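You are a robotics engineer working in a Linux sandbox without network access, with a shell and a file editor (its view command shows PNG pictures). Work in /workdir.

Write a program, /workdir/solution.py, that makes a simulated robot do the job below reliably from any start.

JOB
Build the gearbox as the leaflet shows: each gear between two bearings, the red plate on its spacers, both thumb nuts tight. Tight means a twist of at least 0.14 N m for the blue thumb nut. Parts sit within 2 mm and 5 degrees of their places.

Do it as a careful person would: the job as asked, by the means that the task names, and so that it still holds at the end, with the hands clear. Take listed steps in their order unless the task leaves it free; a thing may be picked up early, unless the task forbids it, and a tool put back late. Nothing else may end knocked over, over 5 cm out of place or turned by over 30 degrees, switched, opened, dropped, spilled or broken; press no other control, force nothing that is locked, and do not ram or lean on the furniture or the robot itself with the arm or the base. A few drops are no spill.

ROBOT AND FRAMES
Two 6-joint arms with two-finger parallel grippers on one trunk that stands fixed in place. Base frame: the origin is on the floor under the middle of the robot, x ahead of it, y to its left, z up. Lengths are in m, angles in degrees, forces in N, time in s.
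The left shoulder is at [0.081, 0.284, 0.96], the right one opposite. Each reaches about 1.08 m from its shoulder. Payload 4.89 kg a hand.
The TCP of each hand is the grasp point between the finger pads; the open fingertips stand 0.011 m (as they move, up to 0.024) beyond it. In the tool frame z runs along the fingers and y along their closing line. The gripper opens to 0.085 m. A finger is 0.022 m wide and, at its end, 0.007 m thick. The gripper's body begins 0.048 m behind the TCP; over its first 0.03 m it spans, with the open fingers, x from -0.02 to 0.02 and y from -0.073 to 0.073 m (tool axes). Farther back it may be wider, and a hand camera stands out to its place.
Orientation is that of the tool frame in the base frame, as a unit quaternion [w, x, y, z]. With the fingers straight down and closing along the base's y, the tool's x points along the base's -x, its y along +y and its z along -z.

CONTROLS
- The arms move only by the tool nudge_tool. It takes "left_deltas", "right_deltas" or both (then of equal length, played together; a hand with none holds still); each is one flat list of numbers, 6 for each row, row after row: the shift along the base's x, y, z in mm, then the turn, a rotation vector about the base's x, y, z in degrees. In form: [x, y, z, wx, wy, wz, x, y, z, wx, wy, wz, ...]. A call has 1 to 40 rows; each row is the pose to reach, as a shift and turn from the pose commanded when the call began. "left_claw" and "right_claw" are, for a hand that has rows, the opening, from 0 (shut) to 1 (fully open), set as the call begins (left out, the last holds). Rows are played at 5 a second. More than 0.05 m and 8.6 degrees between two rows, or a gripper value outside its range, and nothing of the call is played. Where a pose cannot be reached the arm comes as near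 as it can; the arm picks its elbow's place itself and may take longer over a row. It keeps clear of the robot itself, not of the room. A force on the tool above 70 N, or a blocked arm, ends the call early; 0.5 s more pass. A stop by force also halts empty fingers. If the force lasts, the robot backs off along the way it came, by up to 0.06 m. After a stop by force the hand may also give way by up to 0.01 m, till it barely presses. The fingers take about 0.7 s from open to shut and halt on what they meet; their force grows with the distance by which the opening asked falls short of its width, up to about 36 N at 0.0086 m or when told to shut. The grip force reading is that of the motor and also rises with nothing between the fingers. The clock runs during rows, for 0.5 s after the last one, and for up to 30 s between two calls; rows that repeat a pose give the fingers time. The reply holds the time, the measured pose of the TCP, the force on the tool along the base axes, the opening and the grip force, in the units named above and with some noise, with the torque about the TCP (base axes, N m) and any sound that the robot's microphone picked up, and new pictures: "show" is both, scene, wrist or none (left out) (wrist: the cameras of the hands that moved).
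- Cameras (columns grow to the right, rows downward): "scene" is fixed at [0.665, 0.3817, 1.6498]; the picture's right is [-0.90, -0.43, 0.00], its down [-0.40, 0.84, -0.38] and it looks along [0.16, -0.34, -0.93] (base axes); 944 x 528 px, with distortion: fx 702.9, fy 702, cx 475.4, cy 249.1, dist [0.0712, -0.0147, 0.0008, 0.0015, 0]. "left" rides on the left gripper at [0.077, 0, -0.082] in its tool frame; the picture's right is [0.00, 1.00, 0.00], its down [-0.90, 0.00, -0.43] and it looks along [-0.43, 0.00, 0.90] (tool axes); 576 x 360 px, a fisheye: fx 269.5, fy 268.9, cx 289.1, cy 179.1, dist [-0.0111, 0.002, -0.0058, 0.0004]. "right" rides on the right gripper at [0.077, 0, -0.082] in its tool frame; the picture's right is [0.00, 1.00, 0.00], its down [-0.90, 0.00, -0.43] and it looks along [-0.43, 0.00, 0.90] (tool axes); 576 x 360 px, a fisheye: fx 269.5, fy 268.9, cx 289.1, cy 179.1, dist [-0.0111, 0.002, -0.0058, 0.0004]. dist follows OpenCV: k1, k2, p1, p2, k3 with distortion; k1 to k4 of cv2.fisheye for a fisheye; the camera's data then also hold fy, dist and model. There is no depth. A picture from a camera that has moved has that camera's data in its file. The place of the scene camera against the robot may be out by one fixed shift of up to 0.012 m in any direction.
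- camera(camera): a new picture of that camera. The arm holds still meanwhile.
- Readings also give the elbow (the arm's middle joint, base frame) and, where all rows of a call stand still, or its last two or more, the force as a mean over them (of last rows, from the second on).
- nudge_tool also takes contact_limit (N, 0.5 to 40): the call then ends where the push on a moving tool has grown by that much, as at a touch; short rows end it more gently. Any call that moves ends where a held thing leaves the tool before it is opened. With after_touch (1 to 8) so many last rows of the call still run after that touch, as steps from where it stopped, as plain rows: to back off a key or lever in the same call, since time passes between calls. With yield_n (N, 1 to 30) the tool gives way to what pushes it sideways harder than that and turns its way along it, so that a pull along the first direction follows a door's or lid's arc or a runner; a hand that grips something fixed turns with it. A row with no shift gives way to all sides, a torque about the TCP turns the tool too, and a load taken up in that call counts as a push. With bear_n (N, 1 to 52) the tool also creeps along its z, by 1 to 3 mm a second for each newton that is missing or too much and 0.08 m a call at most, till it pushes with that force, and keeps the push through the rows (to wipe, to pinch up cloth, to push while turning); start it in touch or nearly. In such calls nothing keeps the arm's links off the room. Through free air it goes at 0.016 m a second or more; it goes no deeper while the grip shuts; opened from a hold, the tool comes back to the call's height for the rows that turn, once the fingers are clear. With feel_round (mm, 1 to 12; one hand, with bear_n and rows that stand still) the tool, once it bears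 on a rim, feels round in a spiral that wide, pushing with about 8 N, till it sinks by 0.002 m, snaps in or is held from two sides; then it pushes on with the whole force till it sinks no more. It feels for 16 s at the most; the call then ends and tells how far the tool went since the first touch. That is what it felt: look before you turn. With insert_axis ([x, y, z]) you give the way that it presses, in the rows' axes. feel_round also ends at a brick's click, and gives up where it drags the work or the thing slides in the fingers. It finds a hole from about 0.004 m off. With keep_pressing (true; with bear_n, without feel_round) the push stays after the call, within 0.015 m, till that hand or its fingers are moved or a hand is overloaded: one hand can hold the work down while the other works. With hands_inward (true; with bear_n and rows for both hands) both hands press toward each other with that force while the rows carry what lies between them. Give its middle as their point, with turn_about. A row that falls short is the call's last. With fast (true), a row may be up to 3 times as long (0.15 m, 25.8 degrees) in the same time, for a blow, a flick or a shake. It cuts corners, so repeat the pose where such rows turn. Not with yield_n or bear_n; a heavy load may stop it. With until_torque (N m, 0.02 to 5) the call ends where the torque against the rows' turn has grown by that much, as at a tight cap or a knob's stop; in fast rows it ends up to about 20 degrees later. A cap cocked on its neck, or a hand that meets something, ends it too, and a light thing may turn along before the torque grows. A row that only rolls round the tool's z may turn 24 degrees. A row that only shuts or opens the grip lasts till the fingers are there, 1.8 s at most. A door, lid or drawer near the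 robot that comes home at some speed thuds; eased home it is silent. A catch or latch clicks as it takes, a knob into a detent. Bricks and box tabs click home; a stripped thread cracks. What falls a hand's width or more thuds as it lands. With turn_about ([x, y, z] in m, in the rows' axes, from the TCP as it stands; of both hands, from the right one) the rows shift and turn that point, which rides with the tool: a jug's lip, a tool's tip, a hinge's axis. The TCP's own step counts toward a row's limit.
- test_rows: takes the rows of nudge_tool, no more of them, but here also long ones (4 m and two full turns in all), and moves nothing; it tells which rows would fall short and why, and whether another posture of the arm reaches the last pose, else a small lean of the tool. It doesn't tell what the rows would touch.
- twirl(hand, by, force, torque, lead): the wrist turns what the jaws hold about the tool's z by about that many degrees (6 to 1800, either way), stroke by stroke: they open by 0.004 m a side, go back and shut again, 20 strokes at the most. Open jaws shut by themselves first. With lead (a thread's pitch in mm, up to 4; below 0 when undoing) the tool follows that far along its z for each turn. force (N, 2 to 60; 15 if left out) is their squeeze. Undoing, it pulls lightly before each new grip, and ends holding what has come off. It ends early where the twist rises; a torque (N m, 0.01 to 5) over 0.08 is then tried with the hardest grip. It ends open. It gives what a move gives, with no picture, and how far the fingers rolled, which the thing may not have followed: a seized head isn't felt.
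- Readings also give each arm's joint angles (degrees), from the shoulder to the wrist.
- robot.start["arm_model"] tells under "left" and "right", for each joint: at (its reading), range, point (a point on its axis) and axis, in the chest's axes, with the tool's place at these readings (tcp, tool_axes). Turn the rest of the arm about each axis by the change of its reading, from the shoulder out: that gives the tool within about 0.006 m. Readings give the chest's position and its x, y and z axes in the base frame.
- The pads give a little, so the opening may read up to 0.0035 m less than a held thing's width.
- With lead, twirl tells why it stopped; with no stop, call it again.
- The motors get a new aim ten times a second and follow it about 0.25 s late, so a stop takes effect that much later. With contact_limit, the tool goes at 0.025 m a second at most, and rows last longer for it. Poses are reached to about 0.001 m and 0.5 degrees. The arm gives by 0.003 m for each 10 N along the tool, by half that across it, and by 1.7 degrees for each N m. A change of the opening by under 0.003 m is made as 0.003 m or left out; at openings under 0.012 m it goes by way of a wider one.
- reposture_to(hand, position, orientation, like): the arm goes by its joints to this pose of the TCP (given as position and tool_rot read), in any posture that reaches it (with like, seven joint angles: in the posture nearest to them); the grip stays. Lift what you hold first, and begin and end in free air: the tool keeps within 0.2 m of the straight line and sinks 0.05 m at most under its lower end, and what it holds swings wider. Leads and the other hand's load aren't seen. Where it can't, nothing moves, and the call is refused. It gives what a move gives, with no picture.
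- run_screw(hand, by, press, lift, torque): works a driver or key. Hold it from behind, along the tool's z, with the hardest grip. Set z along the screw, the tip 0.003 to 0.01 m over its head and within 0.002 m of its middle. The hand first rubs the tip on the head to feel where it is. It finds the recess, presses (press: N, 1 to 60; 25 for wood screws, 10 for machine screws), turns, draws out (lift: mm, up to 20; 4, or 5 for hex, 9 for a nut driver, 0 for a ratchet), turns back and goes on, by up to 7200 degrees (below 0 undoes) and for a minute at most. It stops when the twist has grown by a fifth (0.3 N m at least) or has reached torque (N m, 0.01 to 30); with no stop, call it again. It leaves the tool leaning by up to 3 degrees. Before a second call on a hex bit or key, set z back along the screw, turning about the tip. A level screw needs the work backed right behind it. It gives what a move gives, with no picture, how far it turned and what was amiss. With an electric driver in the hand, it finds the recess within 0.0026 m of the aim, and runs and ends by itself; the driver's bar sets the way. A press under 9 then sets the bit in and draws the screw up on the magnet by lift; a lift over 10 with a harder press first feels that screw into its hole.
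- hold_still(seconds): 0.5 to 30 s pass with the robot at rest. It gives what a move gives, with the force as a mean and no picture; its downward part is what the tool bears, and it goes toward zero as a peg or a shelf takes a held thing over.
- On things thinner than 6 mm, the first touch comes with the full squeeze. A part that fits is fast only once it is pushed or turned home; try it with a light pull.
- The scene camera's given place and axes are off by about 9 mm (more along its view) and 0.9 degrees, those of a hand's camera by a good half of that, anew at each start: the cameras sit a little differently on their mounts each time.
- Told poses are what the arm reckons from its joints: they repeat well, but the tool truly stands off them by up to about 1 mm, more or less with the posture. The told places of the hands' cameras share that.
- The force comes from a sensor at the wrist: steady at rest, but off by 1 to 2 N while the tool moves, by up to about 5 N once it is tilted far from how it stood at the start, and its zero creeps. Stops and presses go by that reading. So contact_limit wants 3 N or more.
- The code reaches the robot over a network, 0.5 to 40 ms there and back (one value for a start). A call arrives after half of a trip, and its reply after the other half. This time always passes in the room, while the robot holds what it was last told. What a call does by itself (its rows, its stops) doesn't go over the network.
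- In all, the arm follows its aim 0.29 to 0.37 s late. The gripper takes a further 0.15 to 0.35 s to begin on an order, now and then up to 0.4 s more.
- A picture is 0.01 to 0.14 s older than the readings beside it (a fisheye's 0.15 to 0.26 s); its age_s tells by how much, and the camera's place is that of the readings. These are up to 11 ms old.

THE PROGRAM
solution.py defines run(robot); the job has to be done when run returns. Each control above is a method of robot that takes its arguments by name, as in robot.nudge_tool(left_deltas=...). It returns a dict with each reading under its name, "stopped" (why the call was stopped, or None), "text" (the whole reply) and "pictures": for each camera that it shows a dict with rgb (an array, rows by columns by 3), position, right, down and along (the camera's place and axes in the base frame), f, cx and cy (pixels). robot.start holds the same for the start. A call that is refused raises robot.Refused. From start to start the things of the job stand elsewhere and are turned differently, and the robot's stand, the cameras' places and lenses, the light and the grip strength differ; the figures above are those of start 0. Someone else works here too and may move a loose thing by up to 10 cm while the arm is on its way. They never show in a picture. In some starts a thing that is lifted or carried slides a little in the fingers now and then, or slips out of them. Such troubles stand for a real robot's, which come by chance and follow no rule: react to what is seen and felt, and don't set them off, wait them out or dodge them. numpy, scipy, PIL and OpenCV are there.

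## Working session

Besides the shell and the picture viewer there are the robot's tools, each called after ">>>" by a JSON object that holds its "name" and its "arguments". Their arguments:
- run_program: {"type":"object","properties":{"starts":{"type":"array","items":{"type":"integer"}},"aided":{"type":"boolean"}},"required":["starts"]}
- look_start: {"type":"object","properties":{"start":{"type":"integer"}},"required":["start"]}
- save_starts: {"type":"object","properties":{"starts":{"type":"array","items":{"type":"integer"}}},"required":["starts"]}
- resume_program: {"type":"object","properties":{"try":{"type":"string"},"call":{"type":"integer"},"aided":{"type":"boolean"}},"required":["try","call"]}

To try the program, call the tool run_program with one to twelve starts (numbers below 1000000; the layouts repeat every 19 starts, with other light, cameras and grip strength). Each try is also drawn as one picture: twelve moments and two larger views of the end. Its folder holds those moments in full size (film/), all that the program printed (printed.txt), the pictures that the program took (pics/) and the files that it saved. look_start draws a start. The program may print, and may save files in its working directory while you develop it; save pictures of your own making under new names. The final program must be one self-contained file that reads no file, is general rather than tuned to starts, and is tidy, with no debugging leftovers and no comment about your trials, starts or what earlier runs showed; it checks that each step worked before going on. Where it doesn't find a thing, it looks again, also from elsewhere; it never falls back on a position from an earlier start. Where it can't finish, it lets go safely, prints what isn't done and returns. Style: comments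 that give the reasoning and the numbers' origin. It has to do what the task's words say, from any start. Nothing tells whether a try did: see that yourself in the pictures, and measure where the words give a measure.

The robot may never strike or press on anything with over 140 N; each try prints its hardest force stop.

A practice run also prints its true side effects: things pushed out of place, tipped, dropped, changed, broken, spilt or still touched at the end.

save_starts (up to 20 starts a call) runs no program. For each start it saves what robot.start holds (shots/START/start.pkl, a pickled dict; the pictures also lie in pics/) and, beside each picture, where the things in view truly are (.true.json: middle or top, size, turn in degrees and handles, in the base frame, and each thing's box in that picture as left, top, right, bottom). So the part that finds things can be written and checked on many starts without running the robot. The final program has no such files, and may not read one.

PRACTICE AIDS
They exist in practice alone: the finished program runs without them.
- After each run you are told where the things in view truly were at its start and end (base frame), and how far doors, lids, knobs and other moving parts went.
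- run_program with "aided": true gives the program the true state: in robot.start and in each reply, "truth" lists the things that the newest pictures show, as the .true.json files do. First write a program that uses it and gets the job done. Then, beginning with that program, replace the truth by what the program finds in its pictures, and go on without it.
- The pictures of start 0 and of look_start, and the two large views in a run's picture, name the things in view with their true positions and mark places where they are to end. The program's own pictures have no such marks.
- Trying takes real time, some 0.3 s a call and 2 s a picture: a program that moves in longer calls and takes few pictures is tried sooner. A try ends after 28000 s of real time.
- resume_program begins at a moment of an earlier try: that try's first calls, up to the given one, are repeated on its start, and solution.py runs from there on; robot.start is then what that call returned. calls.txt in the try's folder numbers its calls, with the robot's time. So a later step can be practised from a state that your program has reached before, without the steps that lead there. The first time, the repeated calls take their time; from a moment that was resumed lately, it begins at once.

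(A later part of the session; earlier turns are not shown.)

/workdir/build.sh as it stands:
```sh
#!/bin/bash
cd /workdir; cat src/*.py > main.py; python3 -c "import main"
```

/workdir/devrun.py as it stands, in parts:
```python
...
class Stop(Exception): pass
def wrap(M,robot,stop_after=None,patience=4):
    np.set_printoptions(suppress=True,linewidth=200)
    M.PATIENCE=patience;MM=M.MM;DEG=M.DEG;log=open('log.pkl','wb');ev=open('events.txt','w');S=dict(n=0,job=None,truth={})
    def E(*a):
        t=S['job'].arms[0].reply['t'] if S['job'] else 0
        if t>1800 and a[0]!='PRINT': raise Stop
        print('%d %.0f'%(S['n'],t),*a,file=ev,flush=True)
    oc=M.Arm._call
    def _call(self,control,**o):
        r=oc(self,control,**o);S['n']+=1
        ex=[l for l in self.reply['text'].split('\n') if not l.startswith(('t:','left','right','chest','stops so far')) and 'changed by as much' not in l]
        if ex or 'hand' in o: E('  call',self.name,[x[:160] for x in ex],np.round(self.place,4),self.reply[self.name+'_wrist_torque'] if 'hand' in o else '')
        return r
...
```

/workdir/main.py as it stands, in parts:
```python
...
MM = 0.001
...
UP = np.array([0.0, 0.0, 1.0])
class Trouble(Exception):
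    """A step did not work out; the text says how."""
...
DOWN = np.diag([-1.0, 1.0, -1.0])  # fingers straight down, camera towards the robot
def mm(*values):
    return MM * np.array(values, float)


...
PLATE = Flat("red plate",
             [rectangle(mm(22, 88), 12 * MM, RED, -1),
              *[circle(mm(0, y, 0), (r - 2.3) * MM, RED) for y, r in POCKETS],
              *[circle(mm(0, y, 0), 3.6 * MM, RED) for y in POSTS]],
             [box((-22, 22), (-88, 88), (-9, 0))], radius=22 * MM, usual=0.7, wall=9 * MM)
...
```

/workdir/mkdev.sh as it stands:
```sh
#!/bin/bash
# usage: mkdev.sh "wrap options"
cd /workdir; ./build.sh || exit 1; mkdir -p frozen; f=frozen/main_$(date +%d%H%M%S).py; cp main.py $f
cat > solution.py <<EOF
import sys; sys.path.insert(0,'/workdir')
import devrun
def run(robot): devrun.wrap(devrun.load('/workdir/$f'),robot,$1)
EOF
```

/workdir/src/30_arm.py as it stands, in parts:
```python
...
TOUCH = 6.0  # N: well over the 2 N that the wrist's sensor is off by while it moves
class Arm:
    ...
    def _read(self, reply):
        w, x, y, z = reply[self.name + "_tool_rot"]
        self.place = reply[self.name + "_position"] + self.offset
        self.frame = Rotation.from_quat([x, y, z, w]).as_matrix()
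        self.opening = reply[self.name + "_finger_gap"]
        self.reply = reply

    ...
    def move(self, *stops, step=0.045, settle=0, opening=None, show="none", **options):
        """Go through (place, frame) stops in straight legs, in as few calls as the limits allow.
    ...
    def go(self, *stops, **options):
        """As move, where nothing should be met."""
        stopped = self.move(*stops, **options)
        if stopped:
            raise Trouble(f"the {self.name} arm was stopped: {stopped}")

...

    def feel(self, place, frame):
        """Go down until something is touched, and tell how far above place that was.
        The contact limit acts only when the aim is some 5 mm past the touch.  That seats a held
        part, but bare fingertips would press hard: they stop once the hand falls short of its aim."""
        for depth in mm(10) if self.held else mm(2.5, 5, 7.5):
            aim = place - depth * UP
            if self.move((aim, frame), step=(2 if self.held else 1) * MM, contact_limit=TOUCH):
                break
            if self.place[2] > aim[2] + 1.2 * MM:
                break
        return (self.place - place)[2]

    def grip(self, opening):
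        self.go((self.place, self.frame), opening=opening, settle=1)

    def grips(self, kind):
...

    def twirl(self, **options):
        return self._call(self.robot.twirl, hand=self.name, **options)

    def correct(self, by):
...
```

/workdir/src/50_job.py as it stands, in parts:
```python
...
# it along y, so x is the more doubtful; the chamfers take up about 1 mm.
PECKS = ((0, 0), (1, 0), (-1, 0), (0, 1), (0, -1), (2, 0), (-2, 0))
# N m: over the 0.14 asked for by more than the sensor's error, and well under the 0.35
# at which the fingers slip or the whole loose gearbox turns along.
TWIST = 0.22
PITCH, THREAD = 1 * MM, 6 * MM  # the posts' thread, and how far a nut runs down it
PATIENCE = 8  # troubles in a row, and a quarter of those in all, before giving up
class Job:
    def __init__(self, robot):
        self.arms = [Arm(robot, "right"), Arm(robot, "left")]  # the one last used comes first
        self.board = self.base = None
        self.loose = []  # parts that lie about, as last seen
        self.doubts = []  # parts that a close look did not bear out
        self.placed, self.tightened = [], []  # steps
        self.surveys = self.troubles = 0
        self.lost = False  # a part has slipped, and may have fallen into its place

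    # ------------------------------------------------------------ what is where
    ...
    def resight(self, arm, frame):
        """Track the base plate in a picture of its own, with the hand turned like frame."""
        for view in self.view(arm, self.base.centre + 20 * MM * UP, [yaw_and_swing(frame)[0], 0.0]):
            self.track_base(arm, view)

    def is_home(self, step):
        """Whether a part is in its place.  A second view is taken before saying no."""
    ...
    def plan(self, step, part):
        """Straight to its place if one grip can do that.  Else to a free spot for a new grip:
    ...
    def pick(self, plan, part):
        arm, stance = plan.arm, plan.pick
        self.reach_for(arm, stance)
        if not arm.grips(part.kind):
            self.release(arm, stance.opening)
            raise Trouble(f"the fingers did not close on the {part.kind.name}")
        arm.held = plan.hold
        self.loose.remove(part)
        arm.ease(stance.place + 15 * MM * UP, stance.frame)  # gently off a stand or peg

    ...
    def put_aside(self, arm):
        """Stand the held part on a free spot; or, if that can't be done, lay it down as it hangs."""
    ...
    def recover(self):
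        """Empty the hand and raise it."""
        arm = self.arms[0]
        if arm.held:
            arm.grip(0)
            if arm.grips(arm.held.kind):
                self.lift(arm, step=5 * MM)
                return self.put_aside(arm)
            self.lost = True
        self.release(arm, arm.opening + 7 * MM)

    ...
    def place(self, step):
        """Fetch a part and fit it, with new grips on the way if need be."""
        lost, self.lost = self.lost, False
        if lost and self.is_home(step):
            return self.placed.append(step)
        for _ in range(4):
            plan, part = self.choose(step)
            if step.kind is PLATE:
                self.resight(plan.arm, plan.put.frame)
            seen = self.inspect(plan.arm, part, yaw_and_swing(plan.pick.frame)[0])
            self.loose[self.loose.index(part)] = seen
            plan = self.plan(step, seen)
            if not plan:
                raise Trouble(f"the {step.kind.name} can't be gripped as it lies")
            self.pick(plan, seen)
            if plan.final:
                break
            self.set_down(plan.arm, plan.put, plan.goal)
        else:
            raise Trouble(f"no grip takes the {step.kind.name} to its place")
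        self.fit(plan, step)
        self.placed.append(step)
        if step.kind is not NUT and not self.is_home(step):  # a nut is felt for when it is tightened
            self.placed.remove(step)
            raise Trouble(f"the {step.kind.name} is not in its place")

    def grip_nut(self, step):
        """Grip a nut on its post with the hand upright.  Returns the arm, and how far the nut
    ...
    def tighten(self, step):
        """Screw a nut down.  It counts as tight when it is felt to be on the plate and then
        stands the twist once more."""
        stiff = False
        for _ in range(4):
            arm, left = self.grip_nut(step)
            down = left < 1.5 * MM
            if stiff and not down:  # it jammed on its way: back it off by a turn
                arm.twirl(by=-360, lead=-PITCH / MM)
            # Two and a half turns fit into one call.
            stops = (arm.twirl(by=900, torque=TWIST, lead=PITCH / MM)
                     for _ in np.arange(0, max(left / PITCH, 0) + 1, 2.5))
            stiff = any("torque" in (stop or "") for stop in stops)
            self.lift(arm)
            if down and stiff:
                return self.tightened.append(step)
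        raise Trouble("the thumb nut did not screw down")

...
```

View /workdir/v/pics.png

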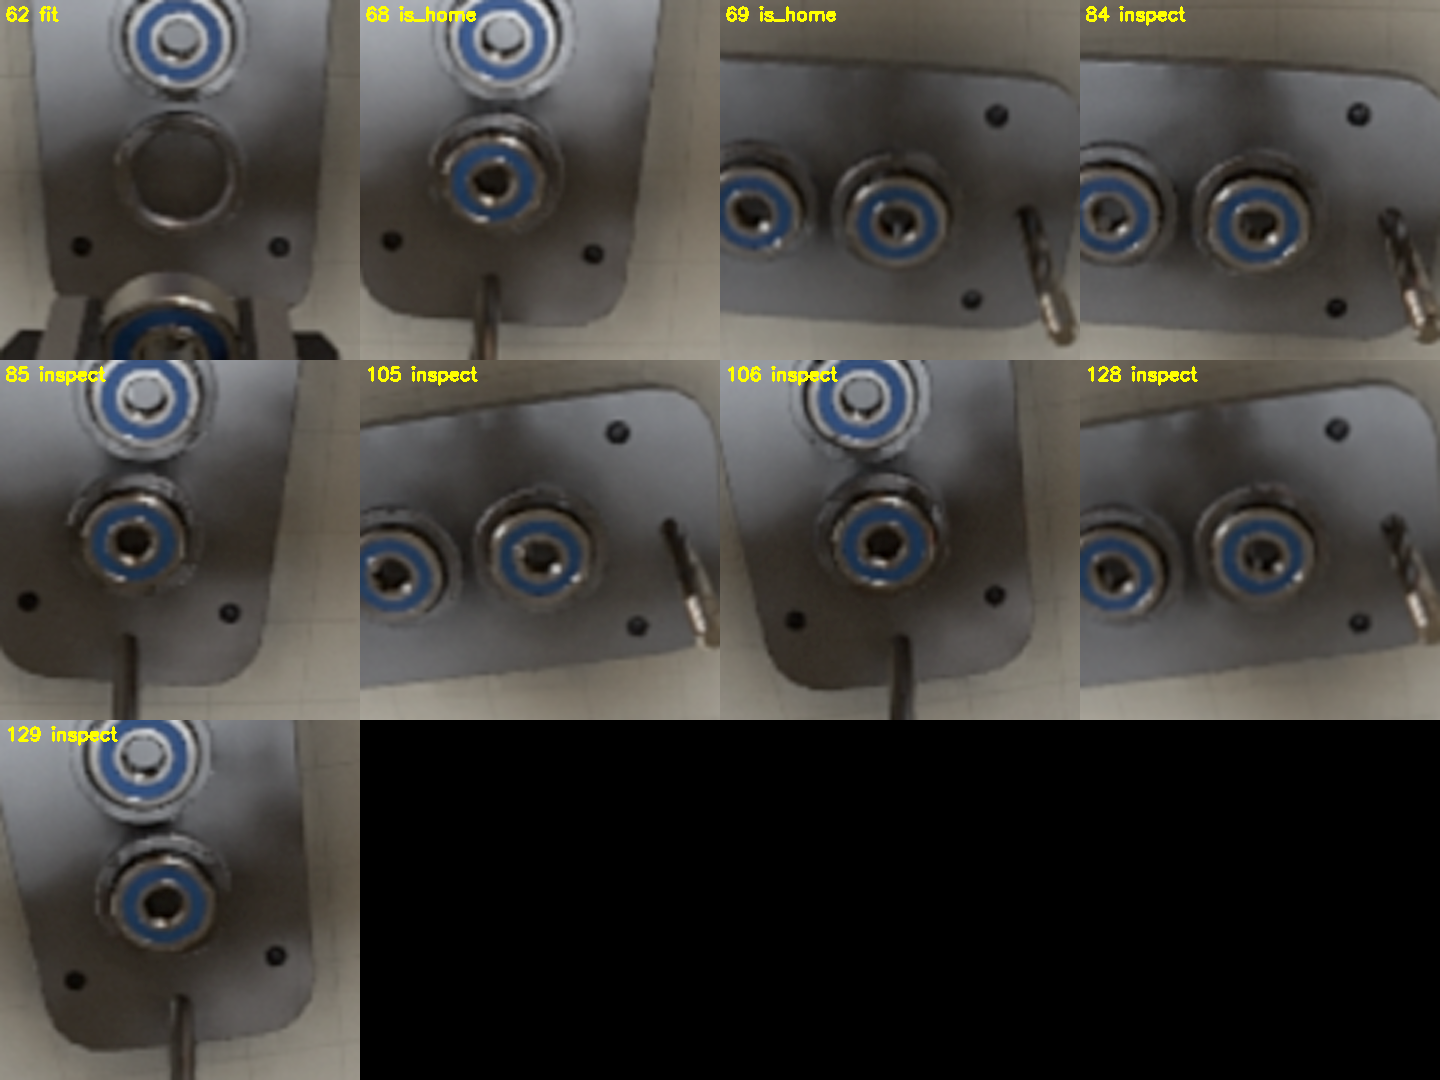

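```bash
cd /workdir && cat > solution.py <<'EOF'
import numpy as np
def run(robot):
    s=robot.start
    print([l for l in s['text'].split('\n') if not l.startswith(('left','chest'))])
    r=robot.camera(camera='right');print([(t['name'],t['centre'],t['yaw'],t['tilt']) for t in r['truth'] if abs(t['centre'][0]-.825)<.03 and abs(t['centre'][1]+.1)<.07])
    r=robot.camera(camera='scene');print([(t['name'],t['centre'],t['yaw'],t['tilt']) for t in r['truth'] if abs(t['centre'][0]-.825)<.03 and abs(t['centre'][1]+.1)<.07])
EOF
```

```text
(no output)
```

>>> {"name": "resume_program", "arguments": {"try": "022_start6", "call": 64, "aided": true}}

```text
start 6: the program ran to its end; ended at 193 s after 2 calls; force stops 0; side effects: gearbox medium high is still touched; picture: runs/023_start6/film.png
truly, at the start (base frame, m): small sealed bearing middle [0.79, 0.125, 0.752], turned -90.0 degrees; small sealed bearing middle [0.79, 0.06, 0.752], turned -90.0 degrees; small gear middle [0.875, 0.125, 0.767], turned -90.0 degrees; small sealed bearing middle [0.704, 0.12, 0.752], turned -91.0 degrees; small sealed bearing middle [0.715, 0.06, 0.752], turned -90.0 degrees; medium gear middle [0.875, 0.055, 0.767], turned -90.0 degrees; large sealed bearing middle [0.799, -0.269, 0.752], turned -22.0 degrees; large sealed bearing middle [0.79, -0.325, 0.752], turned -90.0 degrees; large gear middle [0.875, -0.27, 0.767], turned -90.0 degrees; gearbox top plate middle [0.705, -0.1, 0.76], turned -90.0 degrees; spacer sleeve middle [0.777, -0.216, 0.762], turned 44.0 degrees; spacer sleeve middle [0.932, -0.302, 0.762], turned 120.0 degrees; blue thumb nut middle [0.908, -0.043, 0.755], turned -120.0 degrees; blue thumb nut middle [0.908, -0.14, 0.755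], turned -90.0 degrees; gearbox kit board middle [0.79, -0.1, 0.751], turned -90.0 degrees; gearbox base plate middle [0.825, -0.1, 0.777], turned -90.0 degrees
truly, at the end (base frame, m): small sealed bearing middle [0.79, 0.125, 0.752], turned -90.0 degrees; small sealed bearing middle [0.79, 0.06, 0.752], turned -90.0 degrees; small gear middle [0.875, 0.125, 0.767], turned -90.0 degrees; small sealed bearing middle [0.833, -0.087, 0.76], turned -32.0 degrees; small sealed bearing middle [0.835, -0.054, 0.76], turned -17.0 degrees; medium gear middle [0.875, 0.055, 0.767], turned -90.0 degrees; large sealed bearing middle [0.829, -0.133, 0.76], turned 64.0 degrees; large sealed bearing middle [0.79, -0.325, 0.752], turned -90.0 degrees; large gear middle [0.875, -0.27, 0.767], turned -90.0 degrees; gearbox top plate middle [0.705, -0.1, 0.76], turned -90.0 degrees; spacer sleeve middle [0.777, -0.216, 0.762], turned 44.0 degrees; spacer sleeve middle [0.932, -0.302, 0.762], turned 120.0 degrees; blue thumb nut middle [0.908, -0.043, 0.755], turned -120.0 degrees; blue thumb nut middle [0.908, -0.14, 0.755], turned -90.0 degrees; gearbox base plate middle [0.832, -0.1, 0.777], turned -94.0 degrees; gearbox kit board middle [0.79, -0.1, 0.751], turned -90.0 degrees
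['t: 193.5', 'right_position: [0.8257, -0.0543, 0.7894]', 'right_tool_rot: [0.001, -0.707, 0.707, 0.001]', 'right_ft_force: [0.2, -1.0, 1.3]', 'right_wrist_torque: [0.1, 0.0, 0.02]', 'right_finger_gap: 0.0', 'right_grip_force: 32.6', 'right_joint angles: [16.4, 60.6, 0.0, 49.9, 110.5, 89.9, -73.5]', 'right_elbow: [0.4131, -0.3089, 1.169]', "right joints allow a turn about the tool's z of: [240.0, -100.0]", "stopped in row 7 (right hand): the force on the tool changed by as much as was asked; the commanded pose now lies on the row's line, as far along as the tool got"]
[('small sealed bearing', [0.833, -0.087, 0.76], -32.0, 0), ('small sealed bearing', [0.835, -0.054, 0.76], -17.0, 0), ('large sealed bearing', [0.829, -0.133, 0.76], 64.0, 0), ('gearbox base plate', [0.832, -0.1, 0.777], -94.0, 0)]
[('small sealed bearing', [0.833, -0.087, 0.76], -32.0, 0), ('small sealed bearing', [0.835, -0.054, 0.76], -17.0, 0), ('large sealed bearing', [0.829, -0.133, 0.76], 64.0, 0), ('gearbox base plate', [0.832, -0.1, 0.777], -94.0, 0)]
```

```bash
cd /workdir; python3 - <<'EOF'
def sub(path, old, new):
    s=open(path).read(); assert s.count(old)==1,(path,old,s.count(old)); open(path,'w').write(s.replace(old,new))
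J='src/50_job.py';A='src/30_arm.py'
s=open(A).read();a=s.index('    def feel(self');b=s.index('    def grip(self')
s=s[:a]+'''    def feel(self, place, frame):
        """Go down until something is touched, and tell how far above place that was.
        The contact limit acts only when the aim is some 5 mm past the touch, a firm push.
        Near place the aim stays shallower, and a touch shows as the hand falling short of it."""
        for depth in mm(2.5, 5, 7.5):
            stopped = self.move((place - depth * UP, frame), step=MM, contact_limit=TOUCH)
            rise = (self.place - place)[2]
            if stopped:
                break
            if rise + depth > 1.2 * MM:  # in free air poses are reached to about 1 mm
                self.go((self.place + (rise + depth) * UP, self.frame))  # takes the push off
                break
        return rise

'''+s[b:];open(A,'w').write(s)
sub(A,'''    def twirl(self, **options):
        return self._call(self.robot.twirl, hand=self.name, **options)
''','''    def screw(self, turns, pitch, **options):
        """Turn what is between the fingers, two and a half turns to a call at most.
        Tells whether it ended because the torque asked for was reached."""
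        calls = int(np.ceil(abs(turns) / 2.5))
        stops = (self._call(self.robot.twirl, hand=self.name, by=360 * turns / calls,
                            lead=np.sign(turns) * pitch / MM, **options) for _ in range(calls))
        return any("torque" in (stop or "") for stop in stops)
''')
sub(A,'''        self.opening = reply[self.name + "_finger_gap"]
''','''        self.opening, self.squeeze = reply[self.name + "_finger_gap"], reply[self.name + "_grip_force"]
''')
sub(J,'''                arm.twirl(by=-360, lead=-PITCH / MM)
            # Two and a half turns fit into one call.
            stops = (arm.twirl(by=900, torque=TWIST, lead=PITCH / MM)
                     for _ in np.arange(0, max(left / PITCH, 0) + 1, 2.5))
            stiff = any("torque" in (stop or "") for stop in stops)
''','''                arm.screw(-1, PITCH)
            stiff = arm.screw(max(left / PITCH, 0) + 0.2, PITCH, torque=twist)
''')
sub(J,'''            down = left < 1.5 * MM
''','''            down, twist = left < 1.5 * MM, np.interp(arm.squeeze, *TWISTS)
''')
sub(J,'''# N m: over the 0.14 asked for by more than the sensor's error, and well under the 0.35
# at which the fingers slip or the whole loose gearbox turns along.
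TWIST = 0.22
''','''# Grip force (N) against the twist to tighten with (N m).  That is over the 0.14 asked for by
# more than the sensor's error, under the 0.009 for each newton at which the fingers slip, and
# well under the 0.35 at which the whole loose gearbox turns along.
TWISTS = (20, 30), (0.17, 0.22)
''')
sub(J,'''        self.lost = False  # a part has slipped, and may have fallen into its place
''','''        self.underway = False  # a part has been picked up, and is not yet known to be anywhere
''')
sub(J,'''        arm.held = plan.hold
''','''        arm.held, self.underway = plan.hold, True
''')
sub(J,'''                return self.put_aside(arm)
            self.lost = True
''','''                return self.put_aside(arm)
''')
sub(J,'''        lost, self.lost = self.lost, False
        if lost and self.is_home(step):
            return self.placed.append(step)
''','''        if self.underway:  # the last try may have shifted the base plate, or dropped the part home
            if step.kind is not PLATE:
                self.resight(self.arms[0], DOWN)
            if self.is_home(step):
                self.underway = False
                return self.placed.append(step)
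''')
sub(J,'''            raise Trouble(f"the {step.kind.name} is not in its place")
''','''            raise Trouble(f"the {step.kind.name} is not in its place")
        self.underway = False
''')
EOF
grep -n "lost" src/*.py; sed -i 's/patience=4/patience=8/' devrun.py; sed -i "s/if t>1800/if t>2400/" devrun.py; ./mkdev.sh ""; for s in 0 8 9 12 13 14 15 16 17; do echo "$s $(grep -m1 -o 'grip [0-9]*' runs/022_start$s/events.txt) $(grep -A99 'home red' runs/022_start$s/events.txt | awk '/rolled/{gsub(/[^0-9.]/,"",$7); printf " r%s%s", $7, (/torque/?"T":"")} / feel /{printf " f%s",$4} / base /{printf " b(%s)", $NF}')"; done; grep -B6 -A14 "slid in" runs/022_start8/events.txt | cut -c1-200
```

```text
0 grip 36  b(0.16) f-0.8 b(0.16) f-0.6 b(0.52) f0.3 r900.0 r900.0 r381.0T b(-0.61) f-5.7 r1.0T b(-0.62) f0.4 r900.0 r900.0 r355.0T b(-0.67) f-5.5 r0.0T
8 grip 23  f2.3 b(-0.44) f0.3 b(-1.43) f4.7 f5.3 f-1.0 b(-1.32) f0.5 r900.0 r900.0 r400.0T b(-3.66) f-5.7 r9.0T b(-4.13) f0.1 r900.0 r900.0 r413.0T b(-4.48) f-5.8 r9.0T
9 grip 40  b(0.44) f4.1 f4.7 f-0.3 b(0.75) f-0.5 b(0.91) f0.4 r900.0 r900.0 r335.0T b(0.20) f-5.7 r1.0T b(0.12) f0.1 r900.0 r900.0 r325.0T b(0.30) f-5.5 r0.0T
12 grip 40  b(-0.44) f-0.0 b(-0.73) f-0.0 b(-1.09) f0.1 r900.0 r900.0 r371.0T b(-2.05) f-5.8 r0.0T b(-2.01) f0.4 r900.0 r900.0 r375.0T b(-1.67) f-5.5 r0.0T
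13 grip 34  b(-0.16) f0.3 b(-0.51) f-0.3 b(-0.50) f0.7 r900.0 r900.0 r369.0T b(-1.93) f-5.5 r1.0T b(-2.07) f0.3 r900.0 r900.0 r389.0T b(-1.82) f-5.5 r16.0T
14 grip 24  b(-0.64) f4.3 f4.7 f-0.6 b(0.45) f4.1 f-0.6 b(-0.19) f0.5 r900.0 r900.0 r391.0T b(-1.15) f-5.6 r0.0T b(-1.05) f0.7 r900.0 r900.0 r386.0T b(-1.56) f-5.5 r20.0T
15 grip 41  b(-0.63) f-0.4 b(-1.24) f-0.0 b(-0.84) f0.3 r900.0 r900.0 r370.0T b(-2.41) f-5.6 r0.0T b(-3.19) f0.5 r900.0 r900.0 r416.0T b(-2.67) f-5.6 r1.0T
16 grip 42  b(-0.08) f-0.1 b(-0.07) f4.6 f6.5 f0.3 b(0.06) f0.5 r900.0 r900.0 r366.0T b(-1.32) f-5.6 r1.0T b(-1.55) f0.5 r900.0 r900.0 r381.0T b(-1.89) f-5.5 r0.0T
17 grip 44  b(0.78) f5.6 f5.5 f0.1 b(0.55) f-1.6 b(0.30) f0.2 r900.0 r900.0 r346.0T b(-0.64) f-5.8 r1.0T b(-0.37) f0.1 r900.0 r900.0 r336.0T b(-0.18) f-6.0 r0.0T
211 554  feel -0.5 lat [0.2 0.4] [0.7, 0.6, 2.1] 
214 557  base [ 0.02 -0.29] [824.67  50.2 ] yaw -0.86 
214 557 home red plate 0 37 True err [-0.3  0.2  3.5] tilt 0
216 563 inspect left thumb nut [889.9  74.5 756.5] tilt 0.0 moved [ 0.1  0.4 -0.4] err [-0.1  0.5  1.5] tilt 0
220 571 pick left grip 23 lean 0 cost 0.8 True gap 0.0212
221 575  held [1.6 0.  1.2] 5.9 q 0.74/0.13 err [-0.6  0.5  5. ] tilt 2
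221 575 PRINT trouble: the thumb nut slid in the fingers
225 588  feel 2.3 lat [ 0.5 -0.5] [0.9, 0.3, 2.3] 
240 618 survey thumb nut [692. 170. 757.] 0; thumb nut [907.  11. 757.] 0
243 634 inspect right thumb nut [692.6 170.  756.5] tilt 0.0 moved [ 0.8 -0.4 -0.4] err [-0.4  1.   1.5] tilt 0
247 643 pick right grip 23 lean 0 cost 0.8 True gap 0.022
248 646  held [0.4 0.  0.3] 0.4 q 0.56/0.41 err [-0.2  0.3  1.4] tilt 0
248 646  base [ 0.41 -0.02] [825.08  50.18] yaw -0.44 
250 650  feel 0.3 lat [-0.1  0. ] [0.0, 1.0, -0.1] 
255 662 inspect left thumb nut [907.7  10.5 756.5] tilt 0.0 moved [ 0.4 -0.1 -0.3] err [-0.3  0.5  1.5] tilt 0
259 671 pick left grip 23 lean -10 cost 1.8 True gap 0.0216
260 675  held [-1.1 -0.  -0.8] 4.1 q 0.82/0.32 err [-0.6  1.5  0.3] tilt 0
260 675  base [-1.39 -0.74] [823.69  49.44] yaw -1.43 
262 678  feel 4.7 lat [-0.1 -0.1] [1.2, 0.4, 2.5] 
264 681  feel 5.3 lat [ 0.4 -0.2] [1.2, -0.1, 2.0] 
266 684  feel -1.0 lat [-0.1  0.4] [0.6, 0.1, 2.5] 
```

```bash
cd /workdir && cat > t_pecks.py <<'EOF'
import sys,re,glob
kind=sys.argv[1]
for d in sorted(sum((glob.glob('runs/'+p) for p in sys.argv[2:]),[])):
    cur=None
    def out(c):
        if c and kind in c['k'] and c['f']: print(d[5:],c['k'][:14],c['p'],c.get('h'),c.get('b'),' '.join(c['f'][:7]))
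    for l in open(d+'/events.txt'):
        w=l.split()
        if w[2]=='inspect': out(cur);cur=dict(k=l.split(' ',4)[4].split(' [')[0],f=[],p='')
        elif not cur: continue
        elif w[2]=='pick': cur['p']=w[3][0]+' L'+w[w.index('lean')+1]
        elif w[2]=='held': cur['h']=re.sub(r'\s+',' ',l.split('held')[1].split('err')[0])
        elif w[2]=='base':
            if cur['f']: out(cur);cur=None
            else: cur['b']='b'+re.sub(r'\s+',' ',l.split('base')[1].split(']')[0])+'] '+w[-1]
        elif w[2]=='feel': cur['f'].append(w[3])
EOF
python3 t_pecks.py nut '013*' '022*'
```

```text
013_start1 thumb nut l L-10  [-0.6 0. -0.5] 4.4 q 0.92/0.59  b [ 0.64 -0.71] -0.54 -0.3
013_start1 thumb nut r L-10  [-0.8 -0. -0.6] 4.7 q 0.83/0.42  b [-1.74 0.39] -0.73 -1.6
013_start10 thumb nut l L-5  [-0.4 0. -0.3] 9.3 q 0.80/0.58  b [-0.69 -0.63] 0.44 -0.8
013_start10 thumb nut r L-10  [-0.3 -0. -0.3] 7.8 q 0.87/0.71  b [0.74 0.62] -0.16 -0.7
013_start18 thumb nut l L0  [ 0.6 -0. 0.5] 4.0 q 0.50/0.33  b [-0.53 -0.07] 0.59 -0.0
013_start18 thumb nut l L-5  [-0.2 -0. -0.2] 7.3 q 0.68/0.58  b [1.37 0.23] 0.60 -0.4
013_start2 thumb nut l L-15  [-0.1 -0. -0.1] 4.2 q 0.90/0.84  b [ 0.94 -0.23] -1.14 0.3
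013_start2 thumb nut l L-20  [-0.6 0. -0.5] 2.1 q 0.61/0.39  b [-1.79 -0.23] -1.08 4.7 5.7 -0.5
013_start3 thumb nut l L-10  [-1. -0. -0.7] 5.6 q 0.84/0.34  b [ 0.76 -0.67] -0.28 -0.9
013_start3 thumb nut l L-15  [-0.6 0. -0.4] 2.5 q 0.72/0.53  b [-0.31 -0.26] -0.02 4.0 4.9 4.6 4.0 4.3 5.6 -0.7
013_start4 thumb nut l L-10  [-0.3 0. -0.2] 5.0 q 0.92/0.78  b [-0.2 -0.47] -0.24 -0.1
013_start4 thumb nut r L-10  [-0.2 0. -0.1] 5.8 q 0.86/0.75  b [-0.26 -0. ] -0.36 0.2
013_start5 thumb nut r L0  [0.3 0. 0.2] 0.2 q 0.69/0.66  b [ 0.55 -0.96] -0.30 -0.0
013_start5 thumb nut r L-10  [0. 0. 0.] 7.2 q 0.86/0.78  b [-0.94 0.42] -0.73 5.4 0.1
013_start7 thumb nut l L-10  [-0.6 0. -0.4] 10.5 q 0.61/0.39  b [ 0.22 -0.16] 0.36 -0.2
013_start7 thumb nut r L-10  [0.3 0. 0.2] 6.9 q 0.84/0.73  b [ 1.47 -0.32] 0.83 0.3
022_start0 thumb nut l L-15  [-0.9 0. -0.7] 6.5 q 0.89/0.53  b [-0.11 -0.27] 0.16 -0.8
022_start0 thumb nut l L-20  [-0.6 0. -0.5] 4.1 q 0.76/0.59  b [ 0.48 -0.36] 0.16 -0.6
022_start11 thumb nut l L-10  [-0.5 -0. -0.4] 5.1 q 0.85/0.65  b [ 1.06 -0.09] -0.77 -0.2
022_start11 thumb nut l L-20  [-0.4 0. -0.3] 1.8 q 0.74/0.57  b [-1.41 -0.48] -0.52 -0.2
022_start12 thumb nut l L-10  [-0.2 0. -0.2] 4.9 q 0.93/0.82  b [ 0.01 -0.45] -0.44 -0.0
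022_start12 thumb nut r L-10  [-0.5 0. -0.4] 4.3 q 0.82/0.58  b [-0.46 -0.24] -0.73 -0.0
022_start13 thumb nut l L0  [ 0. -0. 0.] 3.1 q 0.68/0.67  b [ 0.28 -0.41] -0.16 0.3
022_start13 thumb nut l L-5  [-0.1 -0. -0.1] 2.8 q 0.80/0.76  b [-0.57 0.33] -0.51 -0.3
022_start14 thumb nut l L-10  [-0.7 -0. -0.5] 7.7 q 0.89/0.57  b [ 1.28 -0.33] -0.64 4.3 4.7 -0.6
022_start14 thumb nut l L-20  [-0.6 0. -0.4] 3.1 q 0.87/0.61  b [-0.19 0.05] 0.45 4.1 -0.6
022_start15 thumb nut l L0  [-0.4 0. -0.3] 6.2 q 0.66/0.53  b [ 0.96 -0.4 ] -0.63 -0.4
022_start15 thumb nut l L-5  [-0.2 -0. -0.1] 3.7 q 0.67/0.64  b [-2.33 -0.26] -1.24 -0.0
022_start16 thumb nut l L-10  [-0.3 0. -0.2] 4.8 q 0.88/0.78  b [ 0.49 -0.02] -0.08 -0.1
022_start16 thumb nut l L-15  [-0.4 -0. -0.3] 3.1 q 0.86/0.70  b [-0.37 -0.27] -0.07 4.6 6.5 0.3
022_start17 thumb nut r L0  [-0.5 0. -0.4] 1.9 q 0.62/0.45  b [-0.6 0.38] 0.78 5.6 5.5 0.1
022_start17 thumb nut r L-5  [-1.1 0. -0.8] 4.1 q 0.85/0.23  b [ 0.91 -0.22] 0.55 -1.6
022_start8 thumb nut l L0  [1.6 0. 1.2] 5.9 q 0.74/0.13  None 2.3
022_start8 thumb nut r L0  [0.4 0. 0.3] 0.4 q 0.56/0.41  b [ 0.41 -0.02] -0.44 0.3
022_start8 thumb nut l L-10  [-1.1 -0. -0.8] 4.1 q 0.82/0.32  b [-1.39 -0.74] -1.43 4.7 5.3 -1.0
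022_start9 thumb nut r L-5  [-0.3 0. -0.2] 8.9 q 0.87/0.68  b [ 0.28 -0.22] 0.44 4.1 4.7 -0.3
022_start9 thumb nut r L-10  [-0.2 0. -0.2] 8.9 q 0.85/0.72  b [0.3 0.21] 0.75 -0.5
```

```bash
cd /workdir && python3 - <<'EOF'
def sub(path, old, new):
    s=open(path).read(); assert s.count(old)==1,(path,old,s.count(old)); open(path,'w').write(s.replace(old,new))
J='src/50_job.py';A='src/30_arm.py'
sub(A,'''        calls = int(np.ceil(abs(turns) / 2.5))
        stops = (self._call(self.robot.twirl, hand=self.name, by=360 * turns / calls,
                            lead=np.sign(turns) * pitch / MM, **options) for _ in range(calls))
        return any("torque" in (stop or "") for stop in stops)
''','''        calls, place, frame = int(np.ceil(abs(turns) / 2.5)), self.place, self.frame
        for _ in range(calls):
            stopped = self._call(self.robot.twirl, hand=self.name, by=float(360 * turns / calls),
                                 lead=float(np.sign(turns) * pitch / MM), **options)
            if "torque" in (stopped or ""):
                return True
            # The hand wanders by half a millimetre in a call, and would take the work along.
            self.go((np.r_[place[:2], self.place[2]], frame))
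        return False
''')
sub(J,'''PECKS = ((0, 0), (1, 0), (-1, 0), (0, 1), (0, -1), (2, 0), (-2, 0))
''','''PECKS = ((0, 0), (-1, 0), (1, 0), (0, 1), (0, -1), (-2, 0), (2, 0), (-1, 1), (-1, -1), (1, 1), (1, -1))
''')
sub(J,'''np.interp(arm.squeeze, *TWISTS)''','''float(np.interp(arm.squeeze, *TWISTS))''')
EOF
./mkdev.sh ""
```

```text
(no output)
```

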